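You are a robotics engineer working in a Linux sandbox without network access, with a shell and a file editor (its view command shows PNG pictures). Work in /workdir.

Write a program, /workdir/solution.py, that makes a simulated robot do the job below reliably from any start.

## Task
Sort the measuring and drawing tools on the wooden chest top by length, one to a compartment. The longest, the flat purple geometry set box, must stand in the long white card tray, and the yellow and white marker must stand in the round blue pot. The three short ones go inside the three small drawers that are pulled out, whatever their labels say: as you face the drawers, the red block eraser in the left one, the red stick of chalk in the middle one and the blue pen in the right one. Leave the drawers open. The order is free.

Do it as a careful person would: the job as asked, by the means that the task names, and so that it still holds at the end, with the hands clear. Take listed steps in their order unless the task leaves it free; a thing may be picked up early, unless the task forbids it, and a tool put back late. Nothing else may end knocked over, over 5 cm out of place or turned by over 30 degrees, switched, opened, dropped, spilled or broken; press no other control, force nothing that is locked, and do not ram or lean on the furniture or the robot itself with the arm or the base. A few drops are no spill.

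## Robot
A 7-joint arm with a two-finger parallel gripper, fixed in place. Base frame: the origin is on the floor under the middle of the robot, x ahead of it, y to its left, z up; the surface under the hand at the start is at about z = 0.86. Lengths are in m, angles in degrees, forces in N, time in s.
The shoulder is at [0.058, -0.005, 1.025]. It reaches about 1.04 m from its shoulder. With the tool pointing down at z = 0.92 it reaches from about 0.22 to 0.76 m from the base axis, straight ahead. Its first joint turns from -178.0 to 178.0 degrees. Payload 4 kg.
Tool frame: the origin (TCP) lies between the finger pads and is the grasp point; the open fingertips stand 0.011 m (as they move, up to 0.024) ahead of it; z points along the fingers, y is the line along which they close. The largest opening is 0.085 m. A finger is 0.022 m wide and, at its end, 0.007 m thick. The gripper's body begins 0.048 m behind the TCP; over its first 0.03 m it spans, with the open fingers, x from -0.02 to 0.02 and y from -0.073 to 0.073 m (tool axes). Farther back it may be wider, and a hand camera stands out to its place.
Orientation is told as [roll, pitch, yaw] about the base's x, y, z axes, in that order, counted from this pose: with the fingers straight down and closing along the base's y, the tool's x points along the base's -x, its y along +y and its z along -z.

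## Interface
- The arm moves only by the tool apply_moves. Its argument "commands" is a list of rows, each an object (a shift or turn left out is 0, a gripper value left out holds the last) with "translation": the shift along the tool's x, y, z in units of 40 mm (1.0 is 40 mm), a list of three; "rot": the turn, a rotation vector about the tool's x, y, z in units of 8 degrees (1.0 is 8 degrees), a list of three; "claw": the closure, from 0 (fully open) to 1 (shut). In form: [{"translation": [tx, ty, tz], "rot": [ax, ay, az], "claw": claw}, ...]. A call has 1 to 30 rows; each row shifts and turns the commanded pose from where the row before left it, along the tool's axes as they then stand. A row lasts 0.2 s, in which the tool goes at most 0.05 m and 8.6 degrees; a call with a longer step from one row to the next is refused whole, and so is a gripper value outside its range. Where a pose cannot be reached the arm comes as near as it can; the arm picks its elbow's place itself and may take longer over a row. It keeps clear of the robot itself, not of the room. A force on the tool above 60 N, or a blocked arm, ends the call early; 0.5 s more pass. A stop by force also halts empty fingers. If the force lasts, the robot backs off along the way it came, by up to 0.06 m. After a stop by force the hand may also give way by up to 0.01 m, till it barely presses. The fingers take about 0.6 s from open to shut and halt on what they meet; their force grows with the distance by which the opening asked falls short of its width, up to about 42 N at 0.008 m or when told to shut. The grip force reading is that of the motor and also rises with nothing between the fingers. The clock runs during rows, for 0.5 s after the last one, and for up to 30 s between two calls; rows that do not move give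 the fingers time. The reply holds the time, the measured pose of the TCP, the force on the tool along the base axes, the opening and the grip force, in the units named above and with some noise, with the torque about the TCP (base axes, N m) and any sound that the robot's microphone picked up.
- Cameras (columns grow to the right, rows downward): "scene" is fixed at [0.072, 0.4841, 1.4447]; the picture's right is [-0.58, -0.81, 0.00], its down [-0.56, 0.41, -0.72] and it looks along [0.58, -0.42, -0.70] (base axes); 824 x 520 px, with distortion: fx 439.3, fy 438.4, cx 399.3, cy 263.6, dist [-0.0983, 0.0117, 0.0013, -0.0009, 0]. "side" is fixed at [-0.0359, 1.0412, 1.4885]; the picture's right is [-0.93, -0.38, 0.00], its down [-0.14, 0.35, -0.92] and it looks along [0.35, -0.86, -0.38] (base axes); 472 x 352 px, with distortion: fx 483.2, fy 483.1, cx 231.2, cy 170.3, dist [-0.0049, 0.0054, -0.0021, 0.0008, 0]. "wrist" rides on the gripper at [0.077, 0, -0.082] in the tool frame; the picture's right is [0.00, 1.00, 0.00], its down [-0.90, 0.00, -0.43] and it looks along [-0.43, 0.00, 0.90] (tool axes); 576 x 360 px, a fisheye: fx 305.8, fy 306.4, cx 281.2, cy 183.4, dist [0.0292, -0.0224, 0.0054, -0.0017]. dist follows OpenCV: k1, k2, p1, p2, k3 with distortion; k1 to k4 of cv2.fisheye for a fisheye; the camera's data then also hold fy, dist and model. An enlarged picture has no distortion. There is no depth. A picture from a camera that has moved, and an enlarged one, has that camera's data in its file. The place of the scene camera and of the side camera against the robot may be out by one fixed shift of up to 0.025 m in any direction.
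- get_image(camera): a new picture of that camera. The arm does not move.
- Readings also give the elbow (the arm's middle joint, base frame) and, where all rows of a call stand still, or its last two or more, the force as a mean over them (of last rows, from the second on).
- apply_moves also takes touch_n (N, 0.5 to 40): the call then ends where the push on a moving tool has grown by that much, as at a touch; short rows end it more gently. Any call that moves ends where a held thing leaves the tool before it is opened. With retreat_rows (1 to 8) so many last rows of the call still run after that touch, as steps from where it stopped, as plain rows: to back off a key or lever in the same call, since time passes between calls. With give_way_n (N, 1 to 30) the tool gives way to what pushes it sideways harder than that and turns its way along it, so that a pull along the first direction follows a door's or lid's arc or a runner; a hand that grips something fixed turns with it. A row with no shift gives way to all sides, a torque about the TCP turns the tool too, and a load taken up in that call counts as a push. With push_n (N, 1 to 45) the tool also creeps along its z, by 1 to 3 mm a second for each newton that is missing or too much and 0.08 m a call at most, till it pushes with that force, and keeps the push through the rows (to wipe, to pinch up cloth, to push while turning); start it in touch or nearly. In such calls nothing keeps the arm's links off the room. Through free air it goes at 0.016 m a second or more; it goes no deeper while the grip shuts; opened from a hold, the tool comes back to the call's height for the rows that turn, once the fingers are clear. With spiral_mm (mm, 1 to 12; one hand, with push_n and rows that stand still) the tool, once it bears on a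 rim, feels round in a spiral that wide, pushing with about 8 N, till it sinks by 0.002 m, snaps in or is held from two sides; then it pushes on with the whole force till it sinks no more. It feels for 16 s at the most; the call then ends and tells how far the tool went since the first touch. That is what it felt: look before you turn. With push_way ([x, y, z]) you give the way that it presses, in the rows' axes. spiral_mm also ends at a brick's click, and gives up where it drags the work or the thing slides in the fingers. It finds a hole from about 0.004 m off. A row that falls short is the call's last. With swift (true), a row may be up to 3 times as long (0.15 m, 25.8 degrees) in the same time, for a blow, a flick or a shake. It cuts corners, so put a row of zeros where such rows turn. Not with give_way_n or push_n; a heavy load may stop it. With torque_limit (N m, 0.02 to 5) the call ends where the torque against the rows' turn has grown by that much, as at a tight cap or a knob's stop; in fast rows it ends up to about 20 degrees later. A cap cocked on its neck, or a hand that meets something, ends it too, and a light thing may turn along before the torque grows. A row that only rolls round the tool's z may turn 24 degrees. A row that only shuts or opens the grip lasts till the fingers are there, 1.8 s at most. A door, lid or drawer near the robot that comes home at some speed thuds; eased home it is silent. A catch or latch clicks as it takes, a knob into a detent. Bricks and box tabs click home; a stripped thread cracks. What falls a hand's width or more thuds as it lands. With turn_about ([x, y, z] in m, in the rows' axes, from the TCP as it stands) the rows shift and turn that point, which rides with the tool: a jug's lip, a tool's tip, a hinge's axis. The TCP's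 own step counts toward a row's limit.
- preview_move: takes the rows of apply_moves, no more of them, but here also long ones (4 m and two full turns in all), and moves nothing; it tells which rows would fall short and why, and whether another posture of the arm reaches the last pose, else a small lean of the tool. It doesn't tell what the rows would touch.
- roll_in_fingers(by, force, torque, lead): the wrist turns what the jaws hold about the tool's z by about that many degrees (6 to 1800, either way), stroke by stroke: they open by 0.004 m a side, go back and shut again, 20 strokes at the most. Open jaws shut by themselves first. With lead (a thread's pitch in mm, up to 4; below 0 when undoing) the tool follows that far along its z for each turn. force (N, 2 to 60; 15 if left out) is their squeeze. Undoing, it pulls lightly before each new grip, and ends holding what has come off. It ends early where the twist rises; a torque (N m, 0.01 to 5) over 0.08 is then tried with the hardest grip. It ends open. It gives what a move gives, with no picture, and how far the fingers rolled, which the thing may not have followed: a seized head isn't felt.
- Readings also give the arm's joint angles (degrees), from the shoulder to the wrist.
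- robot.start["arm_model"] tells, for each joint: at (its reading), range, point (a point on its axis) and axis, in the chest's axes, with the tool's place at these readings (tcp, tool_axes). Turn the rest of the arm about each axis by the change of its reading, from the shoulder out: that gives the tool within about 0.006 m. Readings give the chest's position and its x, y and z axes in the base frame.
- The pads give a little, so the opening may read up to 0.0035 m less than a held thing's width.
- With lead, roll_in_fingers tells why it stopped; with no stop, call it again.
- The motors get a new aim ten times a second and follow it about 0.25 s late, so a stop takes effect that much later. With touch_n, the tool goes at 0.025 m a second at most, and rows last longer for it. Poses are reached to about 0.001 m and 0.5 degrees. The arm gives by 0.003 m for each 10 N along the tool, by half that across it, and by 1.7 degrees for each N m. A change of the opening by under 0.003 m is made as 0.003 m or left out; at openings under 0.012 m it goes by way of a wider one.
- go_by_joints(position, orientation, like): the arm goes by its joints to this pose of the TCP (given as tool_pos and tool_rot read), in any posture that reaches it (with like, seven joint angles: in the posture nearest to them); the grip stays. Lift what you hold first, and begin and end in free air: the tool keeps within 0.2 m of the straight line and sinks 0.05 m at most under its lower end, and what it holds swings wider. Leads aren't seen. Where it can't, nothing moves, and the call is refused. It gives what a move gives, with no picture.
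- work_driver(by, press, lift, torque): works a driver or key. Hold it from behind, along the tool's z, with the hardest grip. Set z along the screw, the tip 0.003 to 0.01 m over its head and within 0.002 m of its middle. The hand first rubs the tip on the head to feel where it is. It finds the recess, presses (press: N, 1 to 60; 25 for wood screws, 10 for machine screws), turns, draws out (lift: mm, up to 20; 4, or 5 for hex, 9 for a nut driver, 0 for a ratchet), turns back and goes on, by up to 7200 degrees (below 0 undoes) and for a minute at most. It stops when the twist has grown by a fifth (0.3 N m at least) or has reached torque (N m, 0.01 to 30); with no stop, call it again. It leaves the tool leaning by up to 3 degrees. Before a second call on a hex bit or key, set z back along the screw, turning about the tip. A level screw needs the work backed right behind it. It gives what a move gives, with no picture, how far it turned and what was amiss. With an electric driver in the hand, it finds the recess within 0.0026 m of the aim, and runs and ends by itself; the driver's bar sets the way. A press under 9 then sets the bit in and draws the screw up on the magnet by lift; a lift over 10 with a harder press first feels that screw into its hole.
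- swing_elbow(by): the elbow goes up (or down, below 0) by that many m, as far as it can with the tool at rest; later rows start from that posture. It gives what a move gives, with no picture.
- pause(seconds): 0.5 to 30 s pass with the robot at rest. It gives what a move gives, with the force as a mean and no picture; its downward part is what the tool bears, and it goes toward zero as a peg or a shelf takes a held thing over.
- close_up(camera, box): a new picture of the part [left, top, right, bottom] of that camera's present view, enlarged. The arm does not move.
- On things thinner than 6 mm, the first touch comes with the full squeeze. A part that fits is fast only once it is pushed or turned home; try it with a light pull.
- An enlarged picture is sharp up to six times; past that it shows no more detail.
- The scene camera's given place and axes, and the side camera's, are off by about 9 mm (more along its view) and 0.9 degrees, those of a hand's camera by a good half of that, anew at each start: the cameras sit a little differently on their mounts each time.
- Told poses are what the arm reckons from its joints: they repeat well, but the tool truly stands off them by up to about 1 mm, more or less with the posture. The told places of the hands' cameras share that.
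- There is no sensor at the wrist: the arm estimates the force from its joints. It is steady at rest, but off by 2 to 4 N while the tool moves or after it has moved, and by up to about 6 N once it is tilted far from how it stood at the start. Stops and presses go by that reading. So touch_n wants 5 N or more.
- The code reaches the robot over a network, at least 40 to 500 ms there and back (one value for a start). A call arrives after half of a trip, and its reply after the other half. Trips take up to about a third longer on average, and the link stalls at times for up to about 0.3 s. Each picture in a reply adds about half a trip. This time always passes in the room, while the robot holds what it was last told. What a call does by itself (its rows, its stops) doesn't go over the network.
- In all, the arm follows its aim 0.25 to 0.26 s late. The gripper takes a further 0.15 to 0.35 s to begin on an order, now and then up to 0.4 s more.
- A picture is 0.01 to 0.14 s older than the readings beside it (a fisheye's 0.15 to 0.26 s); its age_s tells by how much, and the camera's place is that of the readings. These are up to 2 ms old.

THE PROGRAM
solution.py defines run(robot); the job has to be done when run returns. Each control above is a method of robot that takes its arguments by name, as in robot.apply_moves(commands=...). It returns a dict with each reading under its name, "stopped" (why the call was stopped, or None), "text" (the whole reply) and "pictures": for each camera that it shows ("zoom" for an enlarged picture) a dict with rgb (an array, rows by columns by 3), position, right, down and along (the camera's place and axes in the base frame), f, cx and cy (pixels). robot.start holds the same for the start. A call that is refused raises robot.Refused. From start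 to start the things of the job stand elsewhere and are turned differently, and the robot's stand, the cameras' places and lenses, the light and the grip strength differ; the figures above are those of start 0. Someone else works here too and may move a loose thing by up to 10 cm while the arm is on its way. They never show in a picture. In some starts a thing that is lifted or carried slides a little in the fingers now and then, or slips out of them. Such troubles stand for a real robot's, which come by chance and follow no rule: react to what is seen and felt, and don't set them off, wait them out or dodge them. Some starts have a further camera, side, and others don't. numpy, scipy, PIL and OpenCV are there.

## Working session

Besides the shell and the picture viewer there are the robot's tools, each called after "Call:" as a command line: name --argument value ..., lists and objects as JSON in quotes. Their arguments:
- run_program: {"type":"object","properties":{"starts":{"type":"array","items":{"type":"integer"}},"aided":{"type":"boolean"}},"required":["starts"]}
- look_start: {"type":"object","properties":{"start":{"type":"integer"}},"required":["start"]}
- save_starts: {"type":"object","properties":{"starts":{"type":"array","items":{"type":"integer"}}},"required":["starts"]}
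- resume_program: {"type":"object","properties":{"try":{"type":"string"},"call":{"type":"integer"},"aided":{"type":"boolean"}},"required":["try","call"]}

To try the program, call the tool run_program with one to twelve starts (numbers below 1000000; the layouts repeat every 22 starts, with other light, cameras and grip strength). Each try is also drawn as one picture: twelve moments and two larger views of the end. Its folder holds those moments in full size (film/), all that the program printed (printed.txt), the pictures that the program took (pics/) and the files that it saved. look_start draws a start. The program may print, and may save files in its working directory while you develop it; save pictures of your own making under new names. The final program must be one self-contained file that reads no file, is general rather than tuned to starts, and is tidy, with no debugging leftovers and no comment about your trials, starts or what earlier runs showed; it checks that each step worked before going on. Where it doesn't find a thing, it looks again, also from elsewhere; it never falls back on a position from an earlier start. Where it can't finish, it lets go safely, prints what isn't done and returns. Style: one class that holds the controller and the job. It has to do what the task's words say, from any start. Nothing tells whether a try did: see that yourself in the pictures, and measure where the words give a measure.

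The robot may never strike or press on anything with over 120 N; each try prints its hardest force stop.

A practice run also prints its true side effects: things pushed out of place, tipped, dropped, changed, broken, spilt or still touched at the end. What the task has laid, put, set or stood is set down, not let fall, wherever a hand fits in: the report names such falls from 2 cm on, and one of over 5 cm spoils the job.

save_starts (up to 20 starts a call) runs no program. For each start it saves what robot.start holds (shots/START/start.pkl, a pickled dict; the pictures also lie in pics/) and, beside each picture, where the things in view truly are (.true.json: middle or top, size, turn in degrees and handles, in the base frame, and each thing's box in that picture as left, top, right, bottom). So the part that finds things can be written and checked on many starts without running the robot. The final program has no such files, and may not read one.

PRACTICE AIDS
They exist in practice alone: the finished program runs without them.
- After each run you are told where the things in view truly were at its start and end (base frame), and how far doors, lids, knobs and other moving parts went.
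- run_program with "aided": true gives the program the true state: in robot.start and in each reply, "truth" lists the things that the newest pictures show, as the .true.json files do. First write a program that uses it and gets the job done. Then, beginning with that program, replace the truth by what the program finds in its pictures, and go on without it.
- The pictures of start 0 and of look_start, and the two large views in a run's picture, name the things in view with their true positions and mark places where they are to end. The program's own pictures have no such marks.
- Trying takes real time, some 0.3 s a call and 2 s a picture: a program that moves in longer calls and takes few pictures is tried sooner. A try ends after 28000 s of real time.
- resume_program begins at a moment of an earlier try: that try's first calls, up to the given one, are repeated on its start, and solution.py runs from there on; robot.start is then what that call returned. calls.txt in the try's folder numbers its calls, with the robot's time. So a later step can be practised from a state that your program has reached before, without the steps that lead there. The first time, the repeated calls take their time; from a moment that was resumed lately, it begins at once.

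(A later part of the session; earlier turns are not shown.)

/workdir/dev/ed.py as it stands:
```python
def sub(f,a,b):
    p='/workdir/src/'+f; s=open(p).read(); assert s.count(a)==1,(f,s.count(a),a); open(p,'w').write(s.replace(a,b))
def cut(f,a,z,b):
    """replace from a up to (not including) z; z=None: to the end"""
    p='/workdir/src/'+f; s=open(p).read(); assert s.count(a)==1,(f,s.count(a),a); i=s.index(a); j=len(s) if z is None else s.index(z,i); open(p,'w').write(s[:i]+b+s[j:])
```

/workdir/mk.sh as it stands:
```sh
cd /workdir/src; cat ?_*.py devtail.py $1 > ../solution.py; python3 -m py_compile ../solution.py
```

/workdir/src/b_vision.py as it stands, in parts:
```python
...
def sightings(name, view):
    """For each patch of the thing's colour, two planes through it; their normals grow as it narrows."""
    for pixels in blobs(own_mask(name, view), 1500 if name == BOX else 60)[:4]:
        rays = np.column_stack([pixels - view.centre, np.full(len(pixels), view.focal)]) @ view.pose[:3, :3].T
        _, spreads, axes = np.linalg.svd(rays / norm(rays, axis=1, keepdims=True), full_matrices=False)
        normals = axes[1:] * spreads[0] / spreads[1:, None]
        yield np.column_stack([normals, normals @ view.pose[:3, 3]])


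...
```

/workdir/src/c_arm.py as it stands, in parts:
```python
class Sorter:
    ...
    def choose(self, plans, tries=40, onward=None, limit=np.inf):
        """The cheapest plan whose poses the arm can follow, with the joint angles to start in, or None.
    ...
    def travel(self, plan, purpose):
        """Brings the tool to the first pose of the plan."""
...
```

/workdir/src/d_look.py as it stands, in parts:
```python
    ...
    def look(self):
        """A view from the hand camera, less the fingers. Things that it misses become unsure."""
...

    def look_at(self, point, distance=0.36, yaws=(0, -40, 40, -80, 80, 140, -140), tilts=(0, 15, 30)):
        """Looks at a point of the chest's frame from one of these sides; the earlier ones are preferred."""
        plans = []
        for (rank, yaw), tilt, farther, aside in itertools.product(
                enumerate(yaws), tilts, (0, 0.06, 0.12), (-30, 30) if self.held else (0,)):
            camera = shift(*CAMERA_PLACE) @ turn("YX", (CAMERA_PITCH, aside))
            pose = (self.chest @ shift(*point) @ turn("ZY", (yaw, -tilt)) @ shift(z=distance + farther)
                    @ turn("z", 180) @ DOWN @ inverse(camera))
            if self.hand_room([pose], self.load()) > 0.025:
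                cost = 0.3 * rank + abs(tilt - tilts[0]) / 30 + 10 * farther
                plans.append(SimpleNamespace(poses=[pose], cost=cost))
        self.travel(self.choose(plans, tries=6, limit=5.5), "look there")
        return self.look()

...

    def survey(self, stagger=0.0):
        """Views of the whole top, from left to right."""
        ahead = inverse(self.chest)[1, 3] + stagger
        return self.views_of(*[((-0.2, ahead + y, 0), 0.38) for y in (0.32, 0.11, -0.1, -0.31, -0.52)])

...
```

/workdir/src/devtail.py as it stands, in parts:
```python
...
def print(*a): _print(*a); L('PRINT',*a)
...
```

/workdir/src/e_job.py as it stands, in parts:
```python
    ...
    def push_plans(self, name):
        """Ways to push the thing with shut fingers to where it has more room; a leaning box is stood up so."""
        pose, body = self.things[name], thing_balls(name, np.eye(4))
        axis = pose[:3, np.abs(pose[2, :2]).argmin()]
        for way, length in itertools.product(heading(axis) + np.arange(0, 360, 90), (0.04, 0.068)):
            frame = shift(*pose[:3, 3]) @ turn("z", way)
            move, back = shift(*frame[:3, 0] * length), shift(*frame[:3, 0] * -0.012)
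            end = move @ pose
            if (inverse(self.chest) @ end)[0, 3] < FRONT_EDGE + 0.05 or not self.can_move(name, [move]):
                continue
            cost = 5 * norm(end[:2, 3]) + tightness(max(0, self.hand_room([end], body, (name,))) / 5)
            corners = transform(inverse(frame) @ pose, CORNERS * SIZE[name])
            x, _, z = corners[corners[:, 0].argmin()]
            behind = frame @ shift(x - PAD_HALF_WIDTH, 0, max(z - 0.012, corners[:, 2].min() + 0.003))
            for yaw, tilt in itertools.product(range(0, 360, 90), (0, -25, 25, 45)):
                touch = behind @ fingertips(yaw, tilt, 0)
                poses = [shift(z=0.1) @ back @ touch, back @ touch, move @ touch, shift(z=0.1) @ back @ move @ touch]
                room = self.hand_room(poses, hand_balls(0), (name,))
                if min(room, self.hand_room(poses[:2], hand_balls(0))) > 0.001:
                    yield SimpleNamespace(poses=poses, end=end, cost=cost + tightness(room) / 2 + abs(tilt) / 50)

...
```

Call:
resume_program --try "018_start60" --call 320 --aided true

```text
start 60: the program ran to its end; ended at 1025 s after 109 calls; force stops 0; side effects: none; picture: runs/022_start60/film.png
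truly, at the start (base frame, m): geometry set middle [0.587, -0.12, 0.872], turned 45.0 degrees; display tray middle [0.725, 0.019, 0.895], turned 139.0 degrees; red chalk middle [0.477, 0.137, 0.865], turned 36.0 degrees; red pompom drawer top [0.508, 0.321, 0.871], turned -45.0 degrees; red eraser middle [0.368, 0.278, 0.865], turned -142.0 degrees; red eraser drawer top [0.42, 0.41, 0.871], turned -45.0 degrees; marker middle [0.24, 0.492, 0.866], turned 57.0 degrees; blue pen pot middle [0.105, 0.368, 0.91], turned 58.0 degrees; blue pen middle [0.317, 0.178, 0.864], turned -7.0 degrees; red chalk drawer top [0.597, 0.233, 0.871], turned -45.0 degrees; pink pompom drawer middle [0.577, 0.39, 1.188], slid to 0.0 (shut 0.0, open 0.12); yellow pompom drawer middle [0.577, 0.39, 1.113], slid to 0.0 (shut 0.0, open 0.12); white pompom drawer middle [0.577, 0.39, 1.263], slid to 0.0 (shut 0.0, open 0.12); pink eraser drawer middle [0.489, 0.479, 1.188], slid to 0.0 (shut 0.0, open 0.12); pink chalk drawer middle [0.666, 0.302, 1.188], slid to 0.0 (shut 0.0, open 0.12); yellow eraser drawer middle [0.489, 0.479, 1.113], slid to 0.0 (shut 0.0, open 0.12)
truly, at the end (base frame, m): geometry set middle [0.725, 0.02, 0.964], turned 151.0 degrees; display tray middle [0.726, 0.021, 0.895], turned 139.0 degrees; red chalk middle [0.488, 0.306, 0.876], turned 135.0 degrees; marker middle [0.086, 0.379, 0.938], turned 132.0 degrees; blue pen pot middle [0.105, 0.368, 0.91], turned 58.0 degrees; blue pen middle [0.588, 0.245, 0.876], turned 159.0 degrees; red chalk drawer top [0.597, 0.233, 0.871], turned -45.0 degrees; yellow marble drawer middle [0.843, 0.125, 1.113], slid to 0.0 (shut 0.0, open 0.12); green marble drawer middle [0.843, 0.125, 1.038], slid to 0.0 (shut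 0.0, open 0.12); pink marble drawer middle [0.843, 0.125, 1.188], slid to 0.0 (shut 0.0, open 0.12); yellow magnet drawer middle [0.754, 0.214, 1.113], slid to 0.0 (shut 0.0, open 0.12); blue marble drawer middle [0.843, 0.125, 0.963], slid to 0.0 (shut 0.0, open 0.12); green magnet drawer middle [0.754, 0.214, 1.038], slid to 0.0 (shut 0.0, open 0.12); yellow die drawer middle [0.931, 0.037, 1.113], slid to 0.0 (shut 0.0, open 0.12); green die drawer middle [0.931, 0.037, 1.038], slid to 0.0 (shut 0.0, open 0.12); pink magnet drawer middle [0.754, 0.214, 1.188], slid to 0.0 (shut 0.0, open 0.12)
truly, parts that move: pink pompom drawer slides from 0 (shut) to 120 (open) mm: 0 at the start, 0 to 0 on the way, 0 at the end; yellow pompom drawer slides from 0 (shut) to 120 (open) mm: 0 at the start, 0 to 0 on the way, 0 at the end; white pompom drawer slides from 0 (shut) to 120 (open) mm: 0 at the start, 0 to 0 on the way, 0 at the end; pink eraser drawer slides from 0 (shut) to 120 (open) mm: 0 at the start, 0 to 0 on the way, 0 at the end; pink chalk drawer slides from 0 (shut) to 120 (open) mm: 0 at the start, 0 to 0 on the way, 0 at the end; yellow eraser drawer slides from 0 (shut) to 120 (open) mm: 0 at the start, 0 to 0 on the way, 0 at the end; yellow marble drawer slides from 0 (shut) to 120 (open) mm: 0 at the start, 0 to 0 on the way, 0 at the end; green marble drawer slides from 0 (shut) to 120 (open) mm: 0 at the start, 0 to 0 on the way, 0 at the end
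Skipping a look: there is no clear way to look there.
Skipping a look: there is no clear way to look there.
Skipping a look: there is no clear way to look there.
Skipping a look: there is no clear way to look there.
Skipping a look: there is no clear way to look there.
Skipping a look: there is no clear way to look there.
True
```

```bash
cd /workdir; for r in 022_start60; do grep "^@\|PRINT\| T " runs/$r/log.txt | grep -v "confirm\|False\|Skipping" | sed 's/inhand.*//; s/  */ /g; s/geometry set/box/' | cut -c1-90 | sed -n 8,40p | tr '\n' '|'; echo; echo; done
```

```text
 T box [0.652, -0.066, 0.965] 117.0 91 z [0.908, 1.022] | T box [0.679, -0.098, 0.953] -21.0 87 z [0.893, 1.014] | T box [0.678, -0.094, 0.961] -11.0 87 z [0.901, 1.021] | T box [0.65, -0.067, 0.995] -78.0 90 z [0.939, 1.05] | T box [0.65, -0.067, 0.994] -80.0 90 z [0.939, 1.05] |@ hold box 1 [-40.5 0.5 47.7] [-39.1 -0.1 47.9]| T box [0.649, -0.067, 0.935] -81.0 90 z [0.879, 0.99] | T box [0.65, -0.067, 0.915] -133.0 90 z [0.86, 0.97] |@ hold box 1 [-40.6 0.5 47. ] [-39. -0.2 47. ]| T box [0.65, -0.068, 0.915] -131.0 90 z [0.86, 0.97] |@ put True|@ locate box 2 True [-209. -374. 55.] rise 0 err [-0.5 2.1 -0. ] |@ travel take or shift the box cost 5.9| T box [0.672, -0.042, 0.912] -131.0 90 z [0.86, 0.965] | T display tray [0.726, 0.021, 0.895] 139.0 0 z [0.86, 0.93] |@ locate box 2 True [-176. -372. 53.] rise -0 err [-0.4 1.5 0.7] |@ ===== pick box|@ travel take or shift the box cost 4.1| T box [0.653, -0.065, 0.872] -131.0 90 z [0.86, 0.885] |@ locate box 2 True [-205. -374. 12.] rise 0 err [-1. 2. 0.5] |@ ===== pick box|@ travel slide the box to the edge cost 1.6| T box [0.598, -0.127, 0.872] -134.0 90 z [0.86, 0.885] | T box [0.569, -0.157, 0.872] -135.0 90 z [0.86, 0.885] | T box [0.565, -0.158, 0.872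] -135.0 90 z [0.86, 0.885] |@ locate box 2 True [-334. -378. 12.] rise 0 err [-1. 1. 0.5] |@ ===== pick box|@ travel take the box cost 0.0| T box [0.608, -0.115, 0.963] -135.0 90 z [0.95, 0.975] |@ travel put the box down cost 0.3| T box [0.633, 0.019, 0.996] -145.0 76 z [0.953, 1.038] | T box [0.66, -0.022, 1.032] -173.0 53 z [0.956, 1.107] | T box [0.695, -0.013, 1.062] 166.0 20 z [0.96, 1.163] |
```

```bash
cd /workdir; n=$(grep -n "T green magnet drawer" runs/018_start53/log.txt | head -1 | cut -d: -f1); sed -n "$((n-22)),$((n+3))p" runs/018_start53/log.txt | grep -v get_image | sed 's/  */ /g; s/geometry set/box/' | cut -c1-130
```

```text
# 287 go t783 cpu3 [-262.2 -264. 244.5] w84.9 0.0 F [ 0 -2 -1] [-28 28 -23 70 -21 90 51] dl2 
# 288 go t787 [-274.6 -219.5 255.2] w84.9 0.1 F [ 1 -3 -1] [-25 20 -40 75 4 86 -4] dl2 
# 289 go t790 [-245.1 -149.6 266. ] w84.9 0.0 F [ 0 -2 -2] [-22 8 -67 97 40 70 -66] dl5 
# 290 go t794 [-238.7 -130.5 232.1] w84.9 0.0 F [-1 -3 -1] [ 0 3 -56 121 67 58 -109] dl1 
@ locate box 2 True [-101. -230. 81.] rise 22 err [-0.6 -1. 1.1] 
@ ===== pick box
@ travel take the box cost 8.0
# 293 go t804 cpu6 [-212.4 -208.1 322.3] w84.9 0.0 F [ 0 -2 -2] [ 2 -10 -15 118 25 15 -136] dl3 
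# 294 go t806 [-171.7 -283.1 351.1] w84.9 0.0 F [ 1 -2 -2] [ 10 0 -2 124 -12 -23 -141] dl13 
# 295 go t810 [-188.9 -263.4 335.9] w84.9 0.0 F [ 0 -1 -1] [ 37 12 0 130 -55 -68 -132] dl3 
# 296 go t812 [-188.2 -80. 92.3] w84.9 0.0 F [ 0 -2 -1] [ 53 48 -26 122 -92 -97 -122] dl2 
# 297 ap t814 [-188.3 -80.2 93.1] w37.5 0.0 F [ 0 -2 -2] 
@ confirm [-1.9 2.3 -0.9] 0.5 err [-3.2 0.9 1.1]
# 300 ap t819 [-160. -153.1 75.9] w37.5 0.1 F [ 0 -2 0] 
@ confirm [-1.1 2.6 -1.7] 1.0 err [-2.4 1.8 1.1]
# 303 ap t822 [-160. -153. 75.7] w24.9 16.4 F [ 0 -2 0] 
# 304 ap t825 [-200.8 -153.3 165.7] w24.3 16.0 F [ 1 -3 -1] 
 T box [0.594, 0.142, 1.021] -70.0 74 z [0.948, 1.093] inhand [-23. -0.6 94.8]
 T green magnet drawer [0.752, 0.282, 1.038] None None z None inhand [-186.1 106. 177.7]
@ travel put the box down cost 0.0
# 305 go t840 cpu12 [-251.5 -234.7 189.1] w24.3 15.2 F [ 1 -2 0] [ 15 20 -36 125 -92 -73 -73] dl4 
 T box [0.608, 0.042, 1.015] -91.0 96 z [0.963, 1.067] inhand [-20.1 0.5 95.8]
```

```bash
cd /workdir/dev; python3 - <<'EOF'
from ed import *
sub('e_job.py','''to where it has more room; a leaning box is stood up so."""''','''to where it has more room."""''')
sub('b_vision.py','spreads[0] / spreads[1:, None]','spreads[0] / (spreads[1:, None] + 1e-6)')
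sub('d_look.py','''    def look_at(self, point, distance=0.36, yaws=(0, -40, 40, -80, 80, 140, -140), tilts=(0, 15, 30)):
        """Looks at a point of the chest's frame from one of these sides; the earlier ones are preferred."""
        plans = []
''','''    def look_plans(self, point, distance=0.36, yaws=(0, -40, 40, -80, 80, 140, -140), tilts=(0, 15, 30)):
        """Ways to look at a point of the chest's frame from these sides; the earlier ones are preferred."""
''')
cut('d_look.py','''                cost = 0.3 * rank''','''    def survey''','''                yield SimpleNamespace(poses=[pose], cost=0.3 * rank + abs(tilt - tilts[0]) / 30 + 10 * farther)

    def views_of(self, *targets):
        """A view for each set of look_plans' arguments, as far as the arm can take them."""
        views = []
        for target in targets:
            plan = self.choose(self.look_plans(*target), tries=6, limit=5.5)
            if plan:
                try:
                    self.travel(plan, "look")
                    views.append(self.look())
                except RuntimeError as trouble:
                    print(f"Skipping a look: {trouble}.")
        return views

''')
EOF
sh ../mk.sh; awk 'length>120' ../src/?_*.py
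```

```text
        for drafts, widest in (((straight, level) * (3 if self.held == BOX else 1), 12), ((raised,), 15), ((straight, raised), 40)):
```

Call:
run_program --starts '[66,67,68,69,70,72,74,75,76,77]' --aided true

```text
start 66: the program ran to its end; ended at 631 s after 260 calls; force stops 0; side effects: none; picture: runs/023_start66/film.png
truly, at the start (base frame, m): geometry set middle [0.33, -0.4, 0.872], turned 0.0 degrees; display tray middle [0.511, -0.355, 0.895], turned -134.0 degrees; red chalk middle [0.425, -0.152, 0.865], turned 63.0 degrees; red pompom drawer top [0.587, -0.032, 0.871], turned -90.0 degrees; red eraser middle [0.4, -0.011, 0.865], turned -18.0 degrees; red eraser drawer top [0.587, 0.093, 0.871], turned -90.0 degrees; marker middle [0.399, 0.205, 0.866], turned -80.0 degrees; blue pen pot middle [0.413, 0.315, 0.91], turned 44.0 degrees; blue pen middle [0.323, -0.061, 0.864], turned -98.0 degrees; red chalk drawer top [0.587, -0.157, 0.871], turned -90.0 degrees; green thread reel middle [0.45, 0.4, 0.878], turned -90.0 degrees; pink peg drawer middle [0.684, 0.218, 1.188], slid to 0.0 (shut 0.0, open 0.12); yellow peg drawer middle [0.684, 0.218, 1.113], slid to 0.0 (shut 0.0, open 0.12); pink bell drawer middle [0.684, 0.343, 1.188], slid to 0.0 (shut 0.0, open 0.12); yellow bell drawer middle [0.684, 0.343, 1.113], slid to 0.0 (shut 0.0, open 0.12); white peg drawer middle [0.684, 0.218, 1.263], slid to 0.0 (shut 0.0, open 0.12)
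truly, at the end (base frame, m): geometry set middle [0.512, -0.357, 0.964], turned 22.0 degrees; display tray middle [0.512, -0.355, 0.895], turned -134.0 degrees; red chalk middle [0.558, -0.031, 0.876], turned 89.0 degrees; red pompom drawer top [0.587, -0.032, 0.871], turned -90.0 degrees; red eraser middle [0.56, 0.092, 0.877], turned 90.0 degrees; red eraser drawer top [0.587, 0.093, 0.871], turned -90.0 degrees; marker middle [0.411, 0.336, 0.937], turned -162.0 degrees; blue pen pot middle [0.413, 0.315, 0.91], turned 44.0 degrees; blue pen middle [0.588, -0.145, 0.876], turned 114.0 degrees; red chalk drawer top [0.587, -0.157, 0.871], turned -90.0 degrees; pink pompom drawer middle [0.684, -0.032, 1.188], slid to 0.0 (shut 0.0, open 0.12); white pompom drawer middle [0.684, -0.032, 1.263], slid to 0.0 (shut 0.0, open 0.12); pink eraser drawer middle [0.684, 0.093, 1.188], slid to 0.0 (shut 0.0, open 0.12); yellow pompom drawer middle [0.684, -0.032, 1.113], slid to 0.0 (shut 0.0, open 0.12); white eraser drawer middle [0.684, 0.093, 1.263], slid to 0.0 (shut 0.0, open 0.12); yellow eraser drawer middle [0.684, 0.093, 1.113], slid to 0.0 (shut 0.0, open 0.12)
truly, parts that move: pink peg drawer slides from 0 (shut) to 120 (open) mm: 0 at the start, 0 to 0 on the way, 0 at the end; yellow peg drawer slides from 0 (shut) to 120 (open) mm: 0 at the start, 0 to 0 on the way, 0 at the end; pink bell drawer slides from 0 (shut) to 120 (open) mm: 0 at the start, 0 to 0 on the way, 0 at the end; yellow bell drawer slides from 0 (shut) to 120 (open) mm: 0 at the start, 0 to 0 on the way, 0 at the end; white peg drawer slides from 0 (shut) to 120 (open) mm: 0 at the start, 0 to 0 on the way, 0 at the end; pink eraser drawer slides from 0 (shut) to 120 (open) mm: 0 at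 the start, 0 to 0 on the way, 0 at the end; yellow eraser drawer slides from 0 (shut) to 120 (open) mm: 0 at the start, 0 to 0 on the way, 0 at the end; white eraser drawer slides from 0 (shut) to 120 (open) mm: 0 at the start, 0 to 0 on the way, 0 at the end
Trying again: the pen is not where it was.

start 67: the program ran to its end; ended at 513 s after 220 calls; force stops 0; side effects: none; picture: runs/023_start67/film.png
truly, at the start (base frame, m): geometry set middle [0.587, -0.049, 0.872], turned 45.0 degrees; display tray middle [0.656, 0.137, 0.895], turned -45.0 degrees; red chalk middle [0.448, 0.25, 0.865], turned -100.0 degrees; red pompom drawer top [0.508, 0.392, 0.871], turned -45.0 degrees; red eraser middle [0.289, 0.294, 0.865], turned -175.0 degrees; red eraser drawer top [0.42, 0.48, 0.871], turned -45.0 degrees; marker middle [0.17, 0.363, 0.866], turned -83.0 degrees; blue pen pot middle [0.198, 0.52, 0.91], turned 127.0 degrees; blue pen middle [0.355, 0.18, 0.864], turned 65.0 degrees; red chalk drawer top [0.597, 0.304, 0.871], turned -45.0 degrees; green thread reel middle [0.106, 0.601, 0.878], turned -45.0 degrees; pink peg drawer middle [0.401, 0.638, 1.188], slid to 0.0 (shut 0.0, open 0.12); yellow peg drawer middle [0.401, 0.638, 1.113], slid to 0.0 (shut 0.0, open 0.12); red eraser drawer middle [0.404, 0.465, 0.888], slid to 0.12 (shut 0.0, open 0.12); white peg drawer middle [0.401, 0.638, 1.263], slid to 0.0 (shut 0.0, open 0.12); green peg drawer middle [0.401, 0.638, 1.038], slid to 0.0 (shut 0.0, open 0.12)
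truly, at the end (base frame, m): geometry set middle [0.658, 0.135, 0.964], turned -34.0 degrees; display tray middle [0.656, 0.136, 0.895], turned -45.0 degrees; red chalk middle [0.491, 0.373, 0.876], turned -45.0 degrees; red pompom drawer top [0.508, 0.392, 0.871], turned -45.0 degrees; red eraser middle [0.396, 0.455, 0.877], turned 135.0 degrees; red eraser drawer top [0.42, 0.48, 0.871], turned -45.0 degrees; marker middle [0.196, 0.539, 0.937], turned 18.0 degrees; blue pen pot middle [0.198, 0.519, 0.91], turned 127.0 degrees; blue pen middle [0.587, 0.307, 0.876], turned -21.0 degrees; red chalk drawer top [0.597, 0.304, 0.871], turned -45.0 degrees; pink eraser drawer middle [0.489, 0.549, 1.188], slid to 0.0 (shut 0.0, open 0.12); white eraser drawer middle [0.489, 0.549, 1.263], slid to 0.0 (shut 0.0, open 0.12); pink pompom drawer middle [0.577, 0.461, 1.188], slid to 0.0 (shut 0.0, open 0.12); yellow eraser drawer middle [0.489, 0.549, 1.113], slid to 0.0 (shut 0.0, open 0.12); white pompom drawer middle [0.577, 0.461, 1.263], slid to 0.0 (shut 0.0, open 0.12); yellow pompom drawer middle [0.577, 0.461, 1.113], slid to 0.0 (shut 0.0, open 0.12)
truly, parts that move: pink peg drawer slides from 0 (shut) to 120 (open) mm: 0 at the start, 0 to 0 on the way, 0 at the end; yellow peg drawer slides from 0 (shut) to 120 (open) mm: 0 at the start, 0 to 0 on the way, 0 at the end; red eraser drawer slides from 0 (shut) to 120 (open) mm: 120 at the start, 120 to 120 on the way, 120 at the end; white peg drawer slides from 0 (shut) to 120 (open) mm: 0 at the start, 0 to 0 on the way, 0 at the end; green peg drawer slides from 0 (shut) to 120 (open) mm: 0 at the start, 0 to 0 on the way, 0 at the end; red pompom drawer slides from 0 (shut) to 120 (open) mm: 120 at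 the start, 119.9 to 120 on the way, 119.9 at the end; yellow pompom drawer slides from 0 (shut) to 120 (open) mm: 0 at the start, 0 to 0 on the way, 0 at the end; pink pompom drawer slides from 0 (shut) to 120 (open) mm: 0 at the start, 0 to 0 on the way, 0 at the end

start 68: the program ran to its end; ended at 638 s after 253 calls; force stops 0; side effects: none; picture: runs/023_start68/film.png
truly, at the start (base frame, m): geometry set middle [0.622, -0.014, 0.872], turned 45.0 degrees; display tray middle [0.804, 0.056, 0.895], turned -123.0 degrees; red chalk middle [0.493, 0.22, 0.865], turned -129.0 degrees; red pompom drawer top [0.544, 0.427, 0.871], turned -45.0 degrees; red eraser middle [0.443, 0.337, 0.865], turned -163.0 degrees; red eraser drawer top [0.455, 0.516, 0.871], turned -45.0 degrees; marker middle [0.335, 0.361, 0.866], turned -23.0 degrees; blue pen pot middle [0.206, 0.459, 0.91], turned 134.0 degrees; blue pen middle [0.369, 0.214, 0.864], turned -134.0 degrees; red chalk drawer top [0.632, 0.339, 0.871], turned -45.0 degrees; green thread reel middle [0.141, 0.636, 0.878], turned -45.0 degrees; red eraser drawer middle [0.439, 0.5, 0.888], slid to 0.12 (shut 0.0, open 0.12); pink peg drawer middle [0.436, 0.673, 1.188], slid to 0.0 (shut 0.0, open 0.12); yellow peg drawer middle [0.436, 0.673, 1.113], slid to 0.0 (shut 0.0, open 0.12); pink eraser drawer middle [0.524, 0.585, 1.188], slid to 0.0 (shut 0.0, open 0.12); yellow eraser drawer middle [0.524, 0.585, 1.113], slid to 0.0 (shut 0.0, open 0.12)
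truly, at the end (base frame, m): geometry set middle [0.804, 0.055, 0.964], turned 45.0 degrees; display tray middle [0.805, 0.056, 0.895], turned -123.0 degrees; red chalk middle [0.525, 0.409, 0.876], turned -45.0 degrees; red pompom drawer top [0.544, 0.427, 0.871], turned -45.0 degrees; red eraser middle [0.437, 0.497, 0.877], turned -45.0 degrees; red eraser drawer top [0.455, 0.516, 0.871], turned -45.0 degrees; marker middle [0.191, 0.474, 0.937], turned -151.0 degrees; blue pen pot middle [0.206, 0.459, 0.91], turned 134.0 degrees; blue pen middle [0.624, 0.349, 0.876], turned 159.0 degrees; red chalk drawer top [0.632, 0.339, 0.871], turned -45.0 degrees; pink eraser drawer middle [0.524, 0.585, 1.188], slid to 0.0 (shut 0.0, open 0.12); white eraser drawer middle [0.524, 0.585, 1.263], slid to 0.0 (shut 0.0, open 0.12); pink pompom drawer middle [0.613, 0.496, 1.188], slid to 0.0 (shut 0.0, open 0.12); yellow eraser drawer middle [0.524, 0.585, 1.113], slid to 0.0 (shut 0.0, open 0.12); white pompom drawer middle [0.613, 0.496, 1.263], slid to 0.0 (shut 0.0, open 0.12); yellow pompom drawer middle [0.613, 0.496, 1.113], slid to 0.0 (shut 0.0, open 0.12)
truly, parts that move: red eraser drawer slides from 0 (shut) to 120 (open) mm: 120 at the start, 120 to 120 on the way, 120 at the end; pink peg drawer slides from 0 (shut) to 120 (open) mm: 0 at the start, 0 to 0 on the way, 0 at the end; yellow peg drawer slides from 0 (shut) to 120 (open) mm: 0 at the start, 0 to 0 on the way, 0 at the end; pink eraser drawer slides from 0 (shut) to 120 (open) mm: 0 at the start, 0 to 0 on the way, 0 at the end; yellow eraser drawer slides from 0 (shut) to 120 (open) mm: 0 at the start, 0 to 0 on the way, 0 at the end; yellow pompom drawer slides from 0 (shut) to 120 (open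) mm: 0 at the start, 0 to 0 on the way, 0 at the end; pink pompom drawer slides from 0 (shut) to 120 (open) mm: 0 at the start, 0 to 0 on the way, 0 at the end; red pompom drawer slides from 0 (shut) to 120 (open) mm: 120 at the start, 119.9 to 120 on the way, 119.9 at the end

start 69: the program ran to its end; ended at 526 s after 227 calls; force stops 0; side effects: none; picture: runs/023_start69/film.png
truly, at the start (base frame, m): geometry set middle [0.587, -0.049, 0.872], turned 45.0 degrees; display tray middle [0.698, 0.082, 0.895], turned 156.0 degrees; red chalk middle [0.464, 0.178, 0.865], turned 143.0 degrees; red pompom drawer top [0.508, 0.392, 0.871], turned -45.0 degrees; red eraser middle [0.437, 0.27, 0.865], turned 97.0 degrees; red eraser drawer top [0.42, 0.48, 0.871], turned -45.0 degrees; marker middle [0.29, 0.331, 0.866], turned -134.0 degrees; blue pen pot middle [0.189, 0.505, 0.91], turned 54.0 degrees; blue pen middle [0.382, 0.141, 0.864], turned 53.0 degrees; red chalk drawer top [0.597, 0.304, 0.871], turned -45.0 degrees; red eraser drawer middle [0.404, 0.465, 0.888], slid to 0.12 (shut 0.0, open 0.12); pink eraser drawer middle [0.489, 0.549, 1.188], slid to 0.0 (shut 0.0, open 0.12); yellow eraser drawer middle [0.489, 0.549, 1.113], slid to 0.0 (shut 0.0, open 0.12); red pompom drawer middle [0.493, 0.376, 0.888], slid to 0.12 (shut 0.0, open 0.12); white eraser drawer middle [0.489, 0.549, 1.263], slid to 0.0 (shut 0.0, open 0.12); green eraser drawer middle [0.489, 0.549, 1.038], slid to 0.0 (shut 0.0, open 0.12)
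truly, at the end (base frame, m): geometry set middle [0.698, 0.082, 0.964], turned -24.0 degrees; display tray middle [0.698, 0.082, 0.895], turned 156.0 degrees; red chalk middle [0.489, 0.374, 0.876], turned 135.0 degrees; red pompom drawer top [0.508, 0.392, 0.871], turned -45.0 degrees; red eraser middle [0.4, 0.461, 0.877], turned 135.0 degrees; red eraser drawer top [0.42, 0.48, 0.871], turned -45.0 degrees; marker middle [0.187, 0.526, 0.938], turned -3.0 degrees; blue pen pot middle [0.189, 0.505, 0.91], turned 54.0 degrees; blue pen middle [0.585, 0.307, 0.876], turned -21.0 degrees; red chalk drawer top [0.597, 0.304, 0.871], turned -45.0 degrees; pink eraser drawer middle [0.489, 0.549, 1.188], slid to 0.0 (shut 0.0, open 0.12); white eraser drawer middle [0.489, 0.549, 1.263], slid to 0.0 (shut 0.0, open 0.12); pink pompom drawer middle [0.577, 0.461, 1.188], slid to 0.0 (shut 0.0, open 0.12); yellow eraser drawer middle [0.489, 0.549, 1.113], slid to 0.0 (shut 0.0, open 0.12); white pompom drawer middle [0.577, 0.461, 1.263], slid to 0.0 (shut 0.0, open 0.12); yellow pompom drawer middle [0.577, 0.461, 1.113], slid to 0.0 (shut 0.0, open 0.12)
truly, parts that move: red eraser drawer slides from 0 (shut) to 120 (open) mm: 120 at the start, 120 to 120 on the way, 120 at the end; pink eraser drawer slides from 0 (shut) to 120 (open) mm: 0 at the start, 0 to 0 on the way, 0 at the end; yellow eraser drawer slides from 0 (shut) to 120 (open) mm: 0 at the start, 0 to 0 on the way, 0 at the end; red pompom drawer slides from 0 (shut) to 120 (open) mm: 120 at the start, 120 to 120 on the way, 120 at the end; white eraser drawer slides from 0 (shut) to 120 (open) mm: 0 at the start, 0 to 0 on the way, 0 at the end; green eraser drawer slides from 0 (shut) to 120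 (open) mm: 0 at the start, 0 to 0 on the way, 0 at the end; pink pompom drawer slides from 0 (shut) to 120 (open) mm: 0 at the start, 0 to 0 on the way, 0 at the end; yellow pompom drawer slides from 0 (shut) to 120 (open) mm: 0 at the start, 0 to 0 on the way, 0 at the end

start 70: the program ran to its end; ended at 571 s after 246 calls; force stops 0; side effects: none; picture: runs/023_start70/film.png
truly, at the start (base frame, m): geometry set middle [0.622, -0.014, 0.872], turned 45.0 degrees; display tray middle [0.82, 0.027, 0.895], turned 119.0 degrees; red chalk middle [0.464, 0.241, 0.865], turned -152.0 degrees; red pompom drawer top [0.544, 0.427, 0.871], turned -45.0 degrees; red eraser middle [0.416, 0.369, 0.865], turned 78.0 degrees; red eraser drawer top [0.455, 0.516, 0.871], turned -45.0 degrees; marker middle [0.171, 0.498, 0.866], turned 47.0 degrees; blue pen pot middle [0.259, 0.374, 0.91], turned -179.0 degrees; blue pen middle [0.358, 0.21, 0.864], turned 48.0 degrees; red chalk drawer top [0.632, 0.339, 0.871], turned -45.0 degrees; green thread reel middle [0.141, 0.636, 0.878], turned -45.0 degrees
truly, at the end (base frame, m): geometry set middle [0.821, 0.025, 0.964], turned -37.0 degrees; display tray middle [0.82, 0.027, 0.895], turned 119.0 degrees; red chalk middle [0.525, 0.407, 0.876], turned 135.0 degrees; red pompom drawer top [0.544, 0.428, 0.871], turned -45.0 degrees; red eraser middle [0.43, 0.489, 0.877], turned -45.0 degrees; red eraser drawer top [0.455, 0.516, 0.871], turned -45.0 degrees; marker middle [0.251, 0.383, 0.932], turned 66.0 degrees; blue pen pot middle [0.259, 0.374, 0.91], turned -179.0 degrees; blue pen middle [0.621, 0.341, 0.876], turned -21.0 degrees; red chalk drawer top [0.632, 0.339,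 0.871], turned -45.0 degrees; pink eraser drawer middle [0.524, 0.585, 1.188], slid to 0.0 (shut 0.0, open 0.12); white eraser drawer middle [0.524, 0.585, 1.263], slid to 0.0 (shut 0.0, open 0.12); pink pompom drawer middle [0.613, 0.496, 1.188], slid to 0.0 (shut 0.0, open 0.12); yellow eraser drawer middle [0.524, 0.585, 1.113], slid to 0.0 (shut 0.0, open 0.12); white pompom drawer middle [0.613, 0.496, 1.263], slid to 0.0 (shut 0.0, open 0.12); yellow pompom drawer middle [0.613, 0.496, 1.113], slid to 0.0 (shut 0.0, open 0.12)
truly, parts that move: yellow chalk drawer slides from 0 (shut) to 120 (open) mm: 0 at the start, 0 to 0 on the way, 0 at the end; pink chalk drawer slides from 0 (shut) to 120 (open) mm: 0 at the start, 0 to 0 on the way, 0 at the end; yellow magnet drawer slides from 0 (shut) to 120 (open) mm: 0 at the start, 0 to 0 on the way, 0 at the end; green chalk drawer slides from 0 (shut) to 120 (open) mm: 0 at the start, 0 to 0 on the way, 0 at the end; pink magnet drawer slides from 0 (shut) to 120 (open) mm: 0 at the start, 0 to 0 on the way, 0 at the end; green magnet drawer slides from 0 (shut) to 120 (open) mm: 0 at the start, 0 to 0 on the way, 0 at the end; yellow eraser drawer slides from 0 (shut) to 120 (open) mm: 0 at the start, 0 to 0 on the way, 0 at the end; pink eraser drawer slides from 0 (shut) to 120 (open) mm: 0 at the start, 0 to 0 on the way, 0 at the end

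start 72: the program ran to its end; ended at 565 s after 222 calls; force stops 0; side effects: none; picture: runs/023_start72/film.png
truly, at the start (base frame, m): geometry set middle [0.622, -0.014, 0.872], turned 45.0 degrees; display tray middle [0.742, 0.095, 0.895], turned 132.0 degrees; red chalk middle [0.515, 0.225, 0.865], turned 101.0 degrees; red pompom drawer top [0.544, 0.427, 0.871], turned -45.0 degrees; red eraser middle [0.363, 0.354, 0.865], turned 161.0 degrees; marker middle [0.116, 0.504, 0.866], turned -163.0 degrees; blue pen pot middle [0.215, 0.407, 0.91], turned -9.0 degrees; blue pen middle [0.394, 0.232, 0.864], turned 59.0 degrees; red chalk drawer top [0.632, 0.339, 0.871], turned -45.0 degrees; red eraser drawer middle [0.439, 0.5, 0.888], slid to 0.12 (shut 0.0, open 0.12); pink eraser drawer middle [0.524, 0.585, 1.188], slid to 0.0 (shut 0.0, open 0.12); yellow eraser drawer middle [0.524, 0.585, 1.113], slid to 0.0 (shut 0.0, open 0.12); white eraser drawer middle [0.524, 0.585, 1.263], slid to 0.0 (shut 0.0, open 0.12); pink peg drawer middle [0.436, 0.673, 1.188], slid to 0.0 (shut 0.0, open 0.12); red pompom drawer middle [0.528, 0.412, 0.888], slid to 0.12 (shut 0.0, open 0.12); yellow peg drawer middle [0.436, 0.673, 1.113], slid to 0.0 (shut 0.0, open 0.12)
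truly, at the end (base frame, m): geometry set middle [0.742, 0.096, 0.964], turned -37.0 degrees; display tray middle [0.742, 0.095, 0.895], turned 132.0 degrees; red chalk middle [0.522, 0.412, 0.876], turned 135.0 degrees; red pompom drawer top [0.544, 0.427, 0.871], turned -45.0 degrees; red eraser middle [0.429, 0.492, 0.877], turned 135.0 degrees; red eraser drawer top [0.455, 0.516, 0.871], turned -45.0 degrees; marker middle [0.193, 0.412, 0.938], turned -101.0 degrees; blue pen pot middle [0.215, 0.407, 0.91], turned -9.0 degrees; blue pen middle [0.621, 0.345, 0.876], turned -21.0 degrees; red chalk drawer top [0.632, 0.339, 0.871], turned -45.0 degrees; pink eraser drawer middle [0.524, 0.585, 1.188], slid to 0.0 (shut 0.0, open 0.12); white eraser drawer middle [0.524, 0.585, 1.263], slid to 0.0 (shut 0.0, open 0.12); pink pompom drawer middle [0.613, 0.496, 1.188], slid to 0.0 (shut 0.0, open 0.12); yellow eraser drawer middle [0.524, 0.585, 1.113], slid to 0.0 (shut 0.0, open 0.12); white pompom drawer middle [0.613, 0.496, 1.263], slid to 0.0 (shut 0.0, open 0.12); yellow pompom drawer middle [0.613, 0.496, 1.113], slid to 0.0 (shut 0.0, open 0.12)
truly, parts that move: red eraser drawer slides from 0 (shut) to 120 (open) mm: 120 at the start, 120 to 120 on the way, 120 at the end; pink eraser drawer slides from 0 (shut) to 120 (open) mm: 0 at the start, 0 to 0 on the way, 0 at the end; yellow eraser drawer slides from 0 (shut) to 120 (open) mm: 0 at the start, 0 to 0 on the way, 0 at the end; white eraser drawer slides from 0 (shut) to 120 (open) mm: 0 at the start, 0 to 0 on the way, 0 at the end; pink peg drawer slides from 0 (shut) to 120 (open) mm: 0 at the start, 0 to 0 on the way, 0 at the end; red pompom drawer slides from 0 (shut) to 120 (open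) mm: 120 at the start, 120 to 120 on the way, 120 at the end; yellow peg drawer slides from 0 (shut) to 120 (open) mm: 0 at the start, 0 to 0 on the way, 0 at the end; yellow pompom drawer slides from 0 (shut) to 120 (open) mm: 0 at the start, 0 to 0 on the way, 0 at the end
Skipping a look: there is no clear route for the arm.

start 74: the program ran to its end; ended at 591 s after 252 calls; force stops 0; side effects: none; picture: runs/023_start74/film.png
truly, at the start (base frame, m): geometry set middle [0.622, -0.014, 0.872], turned 45.0 degrees; display tray middle [0.781, 0.088, 0.895], turned -68.0 degrees; red chalk middle [0.465, 0.209, 0.865], turned 23.0 degrees; red pompom drawer top [0.544, 0.427, 0.871], turned -45.0 degrees; red eraser middle [0.426, 0.3, 0.865], turned -42.0 degrees; red eraser drawer top [0.456, 0.516, 0.871], turned -45.0 degrees; marker middle [0.136, 0.476, 0.866], turned -144.0 degrees; blue pen pot middle [0.222, 0.561, 0.91], turned -126.0 degrees; blue pen middle [0.385, 0.193, 0.864], turned 72.0 degrees; red chalk drawer top [0.632, 0.339, 0.871], turned -45.0 degrees; pink eraser drawer middle [0.525, 0.585, 1.188], slid to 0.0 (shut 0.0, open 0.12); yellow eraser drawer middle [0.525, 0.585, 1.113], slid to 0.0 (shut 0.0, open 0.12); pink pompom drawer middle [0.613, 0.496, 1.188], slid to 0.0 (shut 0.0, open 0.12); yellow pompom drawer middle [0.613, 0.496, 1.113], slid to 0.0 (shut 0.0, open 0.12); white eraser drawer middle [0.525, 0.585, 1.263], slid to 0.0 (shut 0.0, open 0.12); green eraser drawer middle [0.525, 0.585, 1.038], slid to 0.0 (shut 0.0, open 0.12)
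truly, at the end (base frame, m): geometry set middle [0.781, 0.089, 0.964], turned 75.0 degrees; display tray middle [0.781, 0.088, 0.895], turned -68.0 degrees; red chalk middle [0.522, 0.41, 0.876], turned 134.0 degrees; red pompom drawer top [0.544, 0.427, 0.871], turned -45.0 degrees; red eraser middle [0.429, 0.491, 0.877], turned -45.0 degrees; red eraser drawer top [0.456, 0.516, 0.871], turned -45.0 degrees; marker middle [0.229, 0.581, 0.938], turned -14.0 degrees; blue pen pot middle [0.222, 0.561, 0.91], turned -126.0 degrees; blue pen middle [0.64, 0.33, 0.876], turned 110.0 degrees; red chalk drawer top [0.632, 0.339, 0.871], turned -45.0 degrees; pink eraser drawer middle [0.525, 0.585, 1.188], slid to 0.0 (shut 0.0, open 0.12); white eraser drawer middle [0.525, 0.585, 1.263], slid to 0.0 (shut 0.0, open 0.12); pink pompom drawer middle [0.613, 0.496, 1.188], slid to 0.0 (shut 0.0, open 0.12); yellow eraser drawer middle [0.525, 0.585, 1.113], slid to 0.0 (shut 0.0, open 0.12); white pompom drawer middle [0.613, 0.496, 1.263], slid to 0.0 (shut 0.0, open 0.12); yellow pompom drawer middle [0.613, 0.496, 1.113], slid to 0.0 (shut 0.0, open 0.12)
truly, parts that move: pink eraser drawer slides from 0 (shut) to 120 (open) mm: 0 at the start, 0 to 0 on the way, 0 at the end; yellow eraser drawer slides from 0 (shut) to 120 (open) mm: 0 at the start, 0 to 0 on the way, 0 at the end; pink pompom drawer slides from 0 (shut) to 120 (open) mm: 0 at the start, 0 to 0 on the way, 0 at the end; yellow pompom drawer slides from 0 (shut) to 120 (open) mm: 0 at the start, 0 to 0 on the way, 0 at the end; white eraser drawer slides from 0 (shut) to 120 (open) mm: 0 at the start, 0 to 0 on the way, 0 at the end; green eraser drawer slides from 0 (shut) to 120 (open) mm: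 0 at the start, 0 to 0 on the way, 0 at the end; red pompom drawer slides from 0 (shut) to 120 (open) mm: 120 at the start, 120 to 120 on the way, 120 at the end; green pompom drawer slides from 0 (shut) to 120 (open) mm: 0 at the start, 0 to 0 on the way, 0 at the end
Trying again: the tray is not where it was.
Trying again: the tray is not where it was.

start 75: the program ran to its end; ended at 935 s after 336 calls; force stops 0; side effects: none; picture: runs/023_start75/film.png
truly, at the start (base frame, m): geometry set middle [0.587, -0.049, 0.872], turned 45.0 degrees; display tray middle [0.747, 0.054, 0.895], turned -30.0 degrees; red chalk middle [0.448, 0.162, 0.865], turned 140.0 degrees; red pompom drawer top [0.509, 0.392, 0.871], turned -45.0 degrees; red eraser middle [0.345, 0.337, 0.865], turned -139.0 degrees; red eraser drawer top [0.42, 0.48, 0.871], turned -45.0 degrees; marker middle [0.269, 0.308, 0.866], turned -165.0 degrees; blue pen pot middle [0.187, 0.563, 0.91], turned 34.0 degrees; blue pen middle [0.357, 0.226, 0.864], turned 132.0 degrees; red chalk drawer top [0.597, 0.303, 0.871], turned -45.0 degrees; pink pompom drawer middle [0.578, 0.461, 1.188], slid to 0.0 (shut 0.0, open 0.12); yellow pompom drawer middle [0.578, 0.461, 1.113], slid to 0.0 (shut 0.0, open 0.12); white pompom drawer middle [0.578, 0.461, 1.263], slid to 0.0 (shut 0.0, open 0.12); green pompom drawer middle [0.578, 0.461, 1.038], slid to 0.0 (shut 0.0, open 0.12); pink eraser drawer middle [0.489, 0.549, 1.188], slid to 0.0 (shut 0.0, open 0.12); yellow eraser drawer middle [0.489, 0.549, 1.113], slid to 0.0 (shut 0.0, open 0.12)
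truly, at the end (base frame, m): geometry set middle [0.747, 0.052, 0.964], turned -30.0 degrees; display tray middle [0.747, 0.054, 0.895], turned -30.0 degrees; red chalk middle [0.488, 0.371, 0.876], turned 135.0 degrees; red pompom drawer top [0.509, 0.392, 0.871], turned -45.0 degrees; red eraser middle [0.4, 0.459, 0.877], turned -45.0 degrees; red eraser drawer top [0.42, 0.48, 0.871], turned -45.0 degrees; marker middle [0.174, 0.58, 0.937], turned -19.0 degrees; blue pen pot middle [0.187, 0.563, 0.91], turned 34.0 degrees; blue pen middle [0.606, 0.293, 0.876], turned 111.0 degrees; red chalk drawer top [0.597, 0.304, 0.871], turned -45.0 degrees; pink eraser drawer middle [0.489, 0.549, 1.188], slid to 0.0 (shut 0.0, open 0.12); white eraser drawer middle [0.489, 0.549, 1.263], slid to 0.0 (shut 0.0, open 0.12); yellow eraser drawer middle [0.489, 0.549, 1.113], slid to 0.0 (shut 0.0, open 0.12); pink pompom drawer middle [0.578, 0.461, 1.188], slid to 0.0 (shut 0.0, open 0.12); white pompom drawer middle [0.578, 0.461, 1.263], slid to 0.0 (shut 0.0, open 0.12); yellow pompom drawer middle [0.578, 0.461, 1.113], slid to 0.0 (shut 0.0, open 0.12)
truly, parts that move: pink pompom drawer slides from 0 (shut) to 120 (open) mm: 0 at the start, 0 to 0 on the way, 0 at the end; yellow pompom drawer slides from 0 (shut) to 120 (open) mm: 0 at the start, 0 to 0 on the way, 0 at the end; white pompom drawer slides from 0 (shut) to 120 (open) mm: 0 at the start, 0 to 0 on the way, 0 at the end; green pompom drawer slides from 0 (shut) to 120 (open) mm: 0 at the start, 0 to 0 on the way, 0 at the end; pink eraser drawer slides from 0 (shut) to 120 (open) mm: 0 at the start, 0 to 0 on the way, 0 at the end; yellow eraser drawer slides from 0 (shut) to 120 (open) mm: 0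 at the start, 0 to 0 on the way, 0 at the end; pink chalk drawer slides from 0 (shut) to 120 (open) mm: 0 at the start, 0 to 0 on the way, 0 at the end; yellow chalk drawer slides from 0 (shut) to 120 (open) mm: 0 at the start, 0 to 0 on the way, 0 at the end
Trying again: the eraser is not where it was.
Trying again: the chalk slipped out of the fingers.
Trying again: the marker slipped out of the fingers.

start 76: the program ran to its end; ended at 590 s after 256 calls; force stops 0; side effects: none; picture: runs/023_start76/film.png
truly, at the start (base frame, m): geometry set middle [0.38, -0.4, 0.872], turned 0.0 degrees; display tray middle [0.55, -0.403, 0.895], turned 86.0 degrees; red chalk middle [0.412, -0.131, 0.865], turned 133.0 degrees; red pompom drawer top [0.637, -0.033, 0.871], turned -90.0 degrees; red eraser middle [0.438, 0.059, 0.865], turned 135.0 degrees; red eraser drawer top [0.637, 0.092, 0.871], turned -90.0 degrees; marker middle [0.463, 0.162, 0.866], turned 125.0 degrees; blue pen pot middle [0.424, 0.359, 0.91], turned 89.0 degrees; blue pen middle [0.375, -0.048, 0.864], turned -71.0 degrees; red chalk drawer top [0.637, -0.158, 0.871], turned -90.0 degrees; red eraser drawer middle [0.614, 0.092, 0.888], slid to 0.12 (shut 0.0, open 0.12); pink eraser drawer middle [0.734, 0.092, 1.188], slid to 0.0 (shut 0.0, open 0.12); yellow eraser drawer middle [0.734, 0.092, 1.113], slid to 0.0 (shut 0.0, open 0.12); red pompom drawer middle [0.614, -0.033, 0.888], slid to 0.12 (shut 0.0, open 0.12); white eraser drawer middle [0.734, 0.092, 1.263], slid to 0.0 (shut 0.0, open 0.12); green eraser drawer middle [0.734, 0.092, 1.038], slid to 0.0 (shut 0.0, open 0.12)
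truly, at the end (base frame, m): geometry set middle [0.551, -0.404, 0.964], turned -70.0 degrees; display tray middle [0.55, -0.403, 0.895], turned 86.0 degrees; red chalk middle [0.609, -0.035, 0.876], turned 92.0 degrees; red pompom drawer top [0.637, -0.033, 0.871], turned -90.0 degrees; red eraser middle [0.608, 0.092, 0.877], turned -90.0 degrees; red eraser drawer top [0.637, 0.092, 0.871], turned -90.0 degrees; marker middle [0.444, 0.359, 0.937], turned -79.0 degrees; blue pen pot middle [0.423, 0.359, 0.91], turned 89.0 degrees; blue pen middle [0.629, -0.149, 0.876], turned -66.0 degrees; red chalk drawer top [0.637, -0.158, 0.871], turned -90.0 degrees; pink pompom drawer middle [0.734, -0.033, 1.188], slid to 0.0 (shut 0.0, open 0.12); white pompom drawer middle [0.734, -0.033, 1.263], slid to 0.0 (shut 0.0, open 0.12); pink eraser drawer middle [0.734, 0.092, 1.188], slid to 0.0 (shut 0.0, open 0.12); yellow pompom drawer middle [0.734, -0.033, 1.113], slid to 0.0 (shut 0.0, open 0.12); yellow pompom middle [0.736, -0.033, 1.108], turned -105.0 degrees; white eraser drawer middle [0.734, 0.092, 1.263], slid to 0.0 (shut 0.0, open 0.12)
truly, parts that move: red eraser drawer slides from 0 (shut) to 120 (open) mm: 120 at the start, 120 to 120 on the way, 120 at the end; pink eraser drawer slides from 0 (shut) to 120 (open) mm: 0 at the start, 0 to 0 on the way, 0 at the end; yellow eraser drawer slides from 0 (shut) to 120 (open) mm: 0 at the start, 0 to 0 on the way, 0 at the end; red pompom drawer slides from 0 (shut) to 120 (open) mm: 120 at the start, 119.9 to 120 on the way, 119.9 at the end; white eraser drawer slides from 0 (shut) to 120 (open) mm: 0 at the start, 0 to 0 on the way, 0 at the end; green eraser drawer slides from 0 (shut) to 120 (open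) mm: 0 at the start, 0 to 0 on the way, 0 at the end; yellow pompom drawer slides from 0 (shut) to 120 (open) mm: 0 at the start, 0 to 0 on the way, 0 at the end; yellow chalk drawer slides from 0 (shut) to 120 (open) mm: 0 at the start, 0 to 0 on the way, 0 at the end

start 77: the program ran to its end; ended at 533 s after 231 calls; force stops 0; side effects: none; picture: runs/023_start77/film.png
truly, at the start (base frame, m): geometry set middle [0.587, -0.049, 0.872], turned 45.0 degrees; display tray middle [0.738, 0.075, 0.895], turned -40.0 degrees; red chalk middle [0.461, 0.183, 0.865], turned 33.0 degrees; red pompom drawer top [0.508, 0.392, 0.871], turned -45.0 degrees; red eraser middle [0.391, 0.312, 0.865], turned -57.0 degrees; red eraser drawer top [0.42, 0.48, 0.871], turned -45.0 degrees; marker middle [0.273, 0.328, 0.866], turned 80.0 degrees; blue pen pot middle [0.162, 0.448, 0.91], turned -21.0 degrees; blue pen middle [0.338, 0.174, 0.864], turned 21.0 degrees; red chalk drawer top [0.597, 0.304, 0.871], turned -45.0 degrees; red pompom drawer middle [0.493, 0.376, 0.888], slid to 0.12 (shut 0.0, open 0.12); red chalk drawer middle [0.581, 0.288, 0.888], slid to 0.12 (shut 0.0, open 0.12); pink pompom drawer middle [0.577, 0.461, 1.188], slid to 0.0 (shut 0.0, open 0.12); yellow pompom drawer middle [0.577, 0.461, 1.113], slid to 0.0 (shut 0.0, open 0.12); pink chalk drawer middle [0.666, 0.373, 1.188], slid to 0.0 (shut 0.0, open 0.12); yellow chalk drawer middle [0.666, 0.373, 1.113], slid to 0.0 (shut 0.0, open 0.12)
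truly, at the end (base frame, m): geometry set middle [0.739, 0.073, 0.964], turned -28.0 degrees; display tray middle [0.738, 0.075, 0.895], turned -40.0 degrees; red chalk middle [0.487, 0.371, 0.876], turned 133.0 degrees; red pompom drawer top [0.509, 0.392, 0.871], turned -45.0 degrees; red eraser middle [0.396, 0.455, 0.877], turned -45.0 degrees; red eraser drawer top [0.42, 0.48, 0.871], turned -45.0 degrees; marker middle [0.145, 0.46, 0.938], turned 28.0 degrees; blue pen pot middle [0.162, 0.449, 0.91], turned -21.0 degrees; blue pen middle [0.584, 0.304, 0.876], turned -21.0 degrees; red chalk drawer top [0.597, 0.304, 0.871], turned -45.0 degrees; pink eraser drawer middle [0.489, 0.549, 1.188], slid to 0.0 (shut 0.0, open 0.12); white eraser drawer middle [0.489, 0.549, 1.263], slid to 0.0 (shut 0.0, open 0.12); pink pompom drawer middle [0.577, 0.461, 1.188], slid to 0.0 (shut 0.0, open 0.12); yellow eraser drawer middle [0.489, 0.549, 1.113], slid to 0.0 (shut 0.0, open 0.12); white pompom drawer middle [0.577, 0.461, 1.263], slid to 0.0 (shut 0.0, open 0.12); yellow pompom drawer middle [0.577, 0.461, 1.113], slid to 0.0 (shut 0.0, open 0.12)
truly, parts that move: red pompom drawer slides from 0 (shut) to 120 (open) mm: 120 at the start, 119.7 to 120 on the way, 119.7 at the end; red chalk drawer slides from 0 (shut) to 120 (open) mm: 120 at the start, 119.8 to 120 on the way, 119.8 at the end; pink pompom drawer slides from 0 (shut) to 120 (open) mm: 0 at the start, 0 to 0 on the way, 0 at the end; yellow pompom drawer slides from 0 (shut) to 120 (open) mm: 0 at the start, 0 to 0 on the way, 0 at the end; pink chalk drawer slides from 0 (shut) to 120 (open) mm: 0 at the start, 0 to 0 on the way, 0 at the end; yellow chalk drawer slides from 0 (shut)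 to 120 (open) mm: 0 at the start, 0 to 0 on the way, 0 at the end; green chalk drawer slides from 0 (shut) to 120 (open) mm: 0 at the start, 0 to 0 on the way, 0 at the end; white chalk drawer slides from 0 (shut) to 120 (open) mm: 0 at the start, 0 to 0 on the way, 0 at the end
Trying again: the pen slipped out of the fingers.
Skipping a look: there is no clear route for the arm.
```

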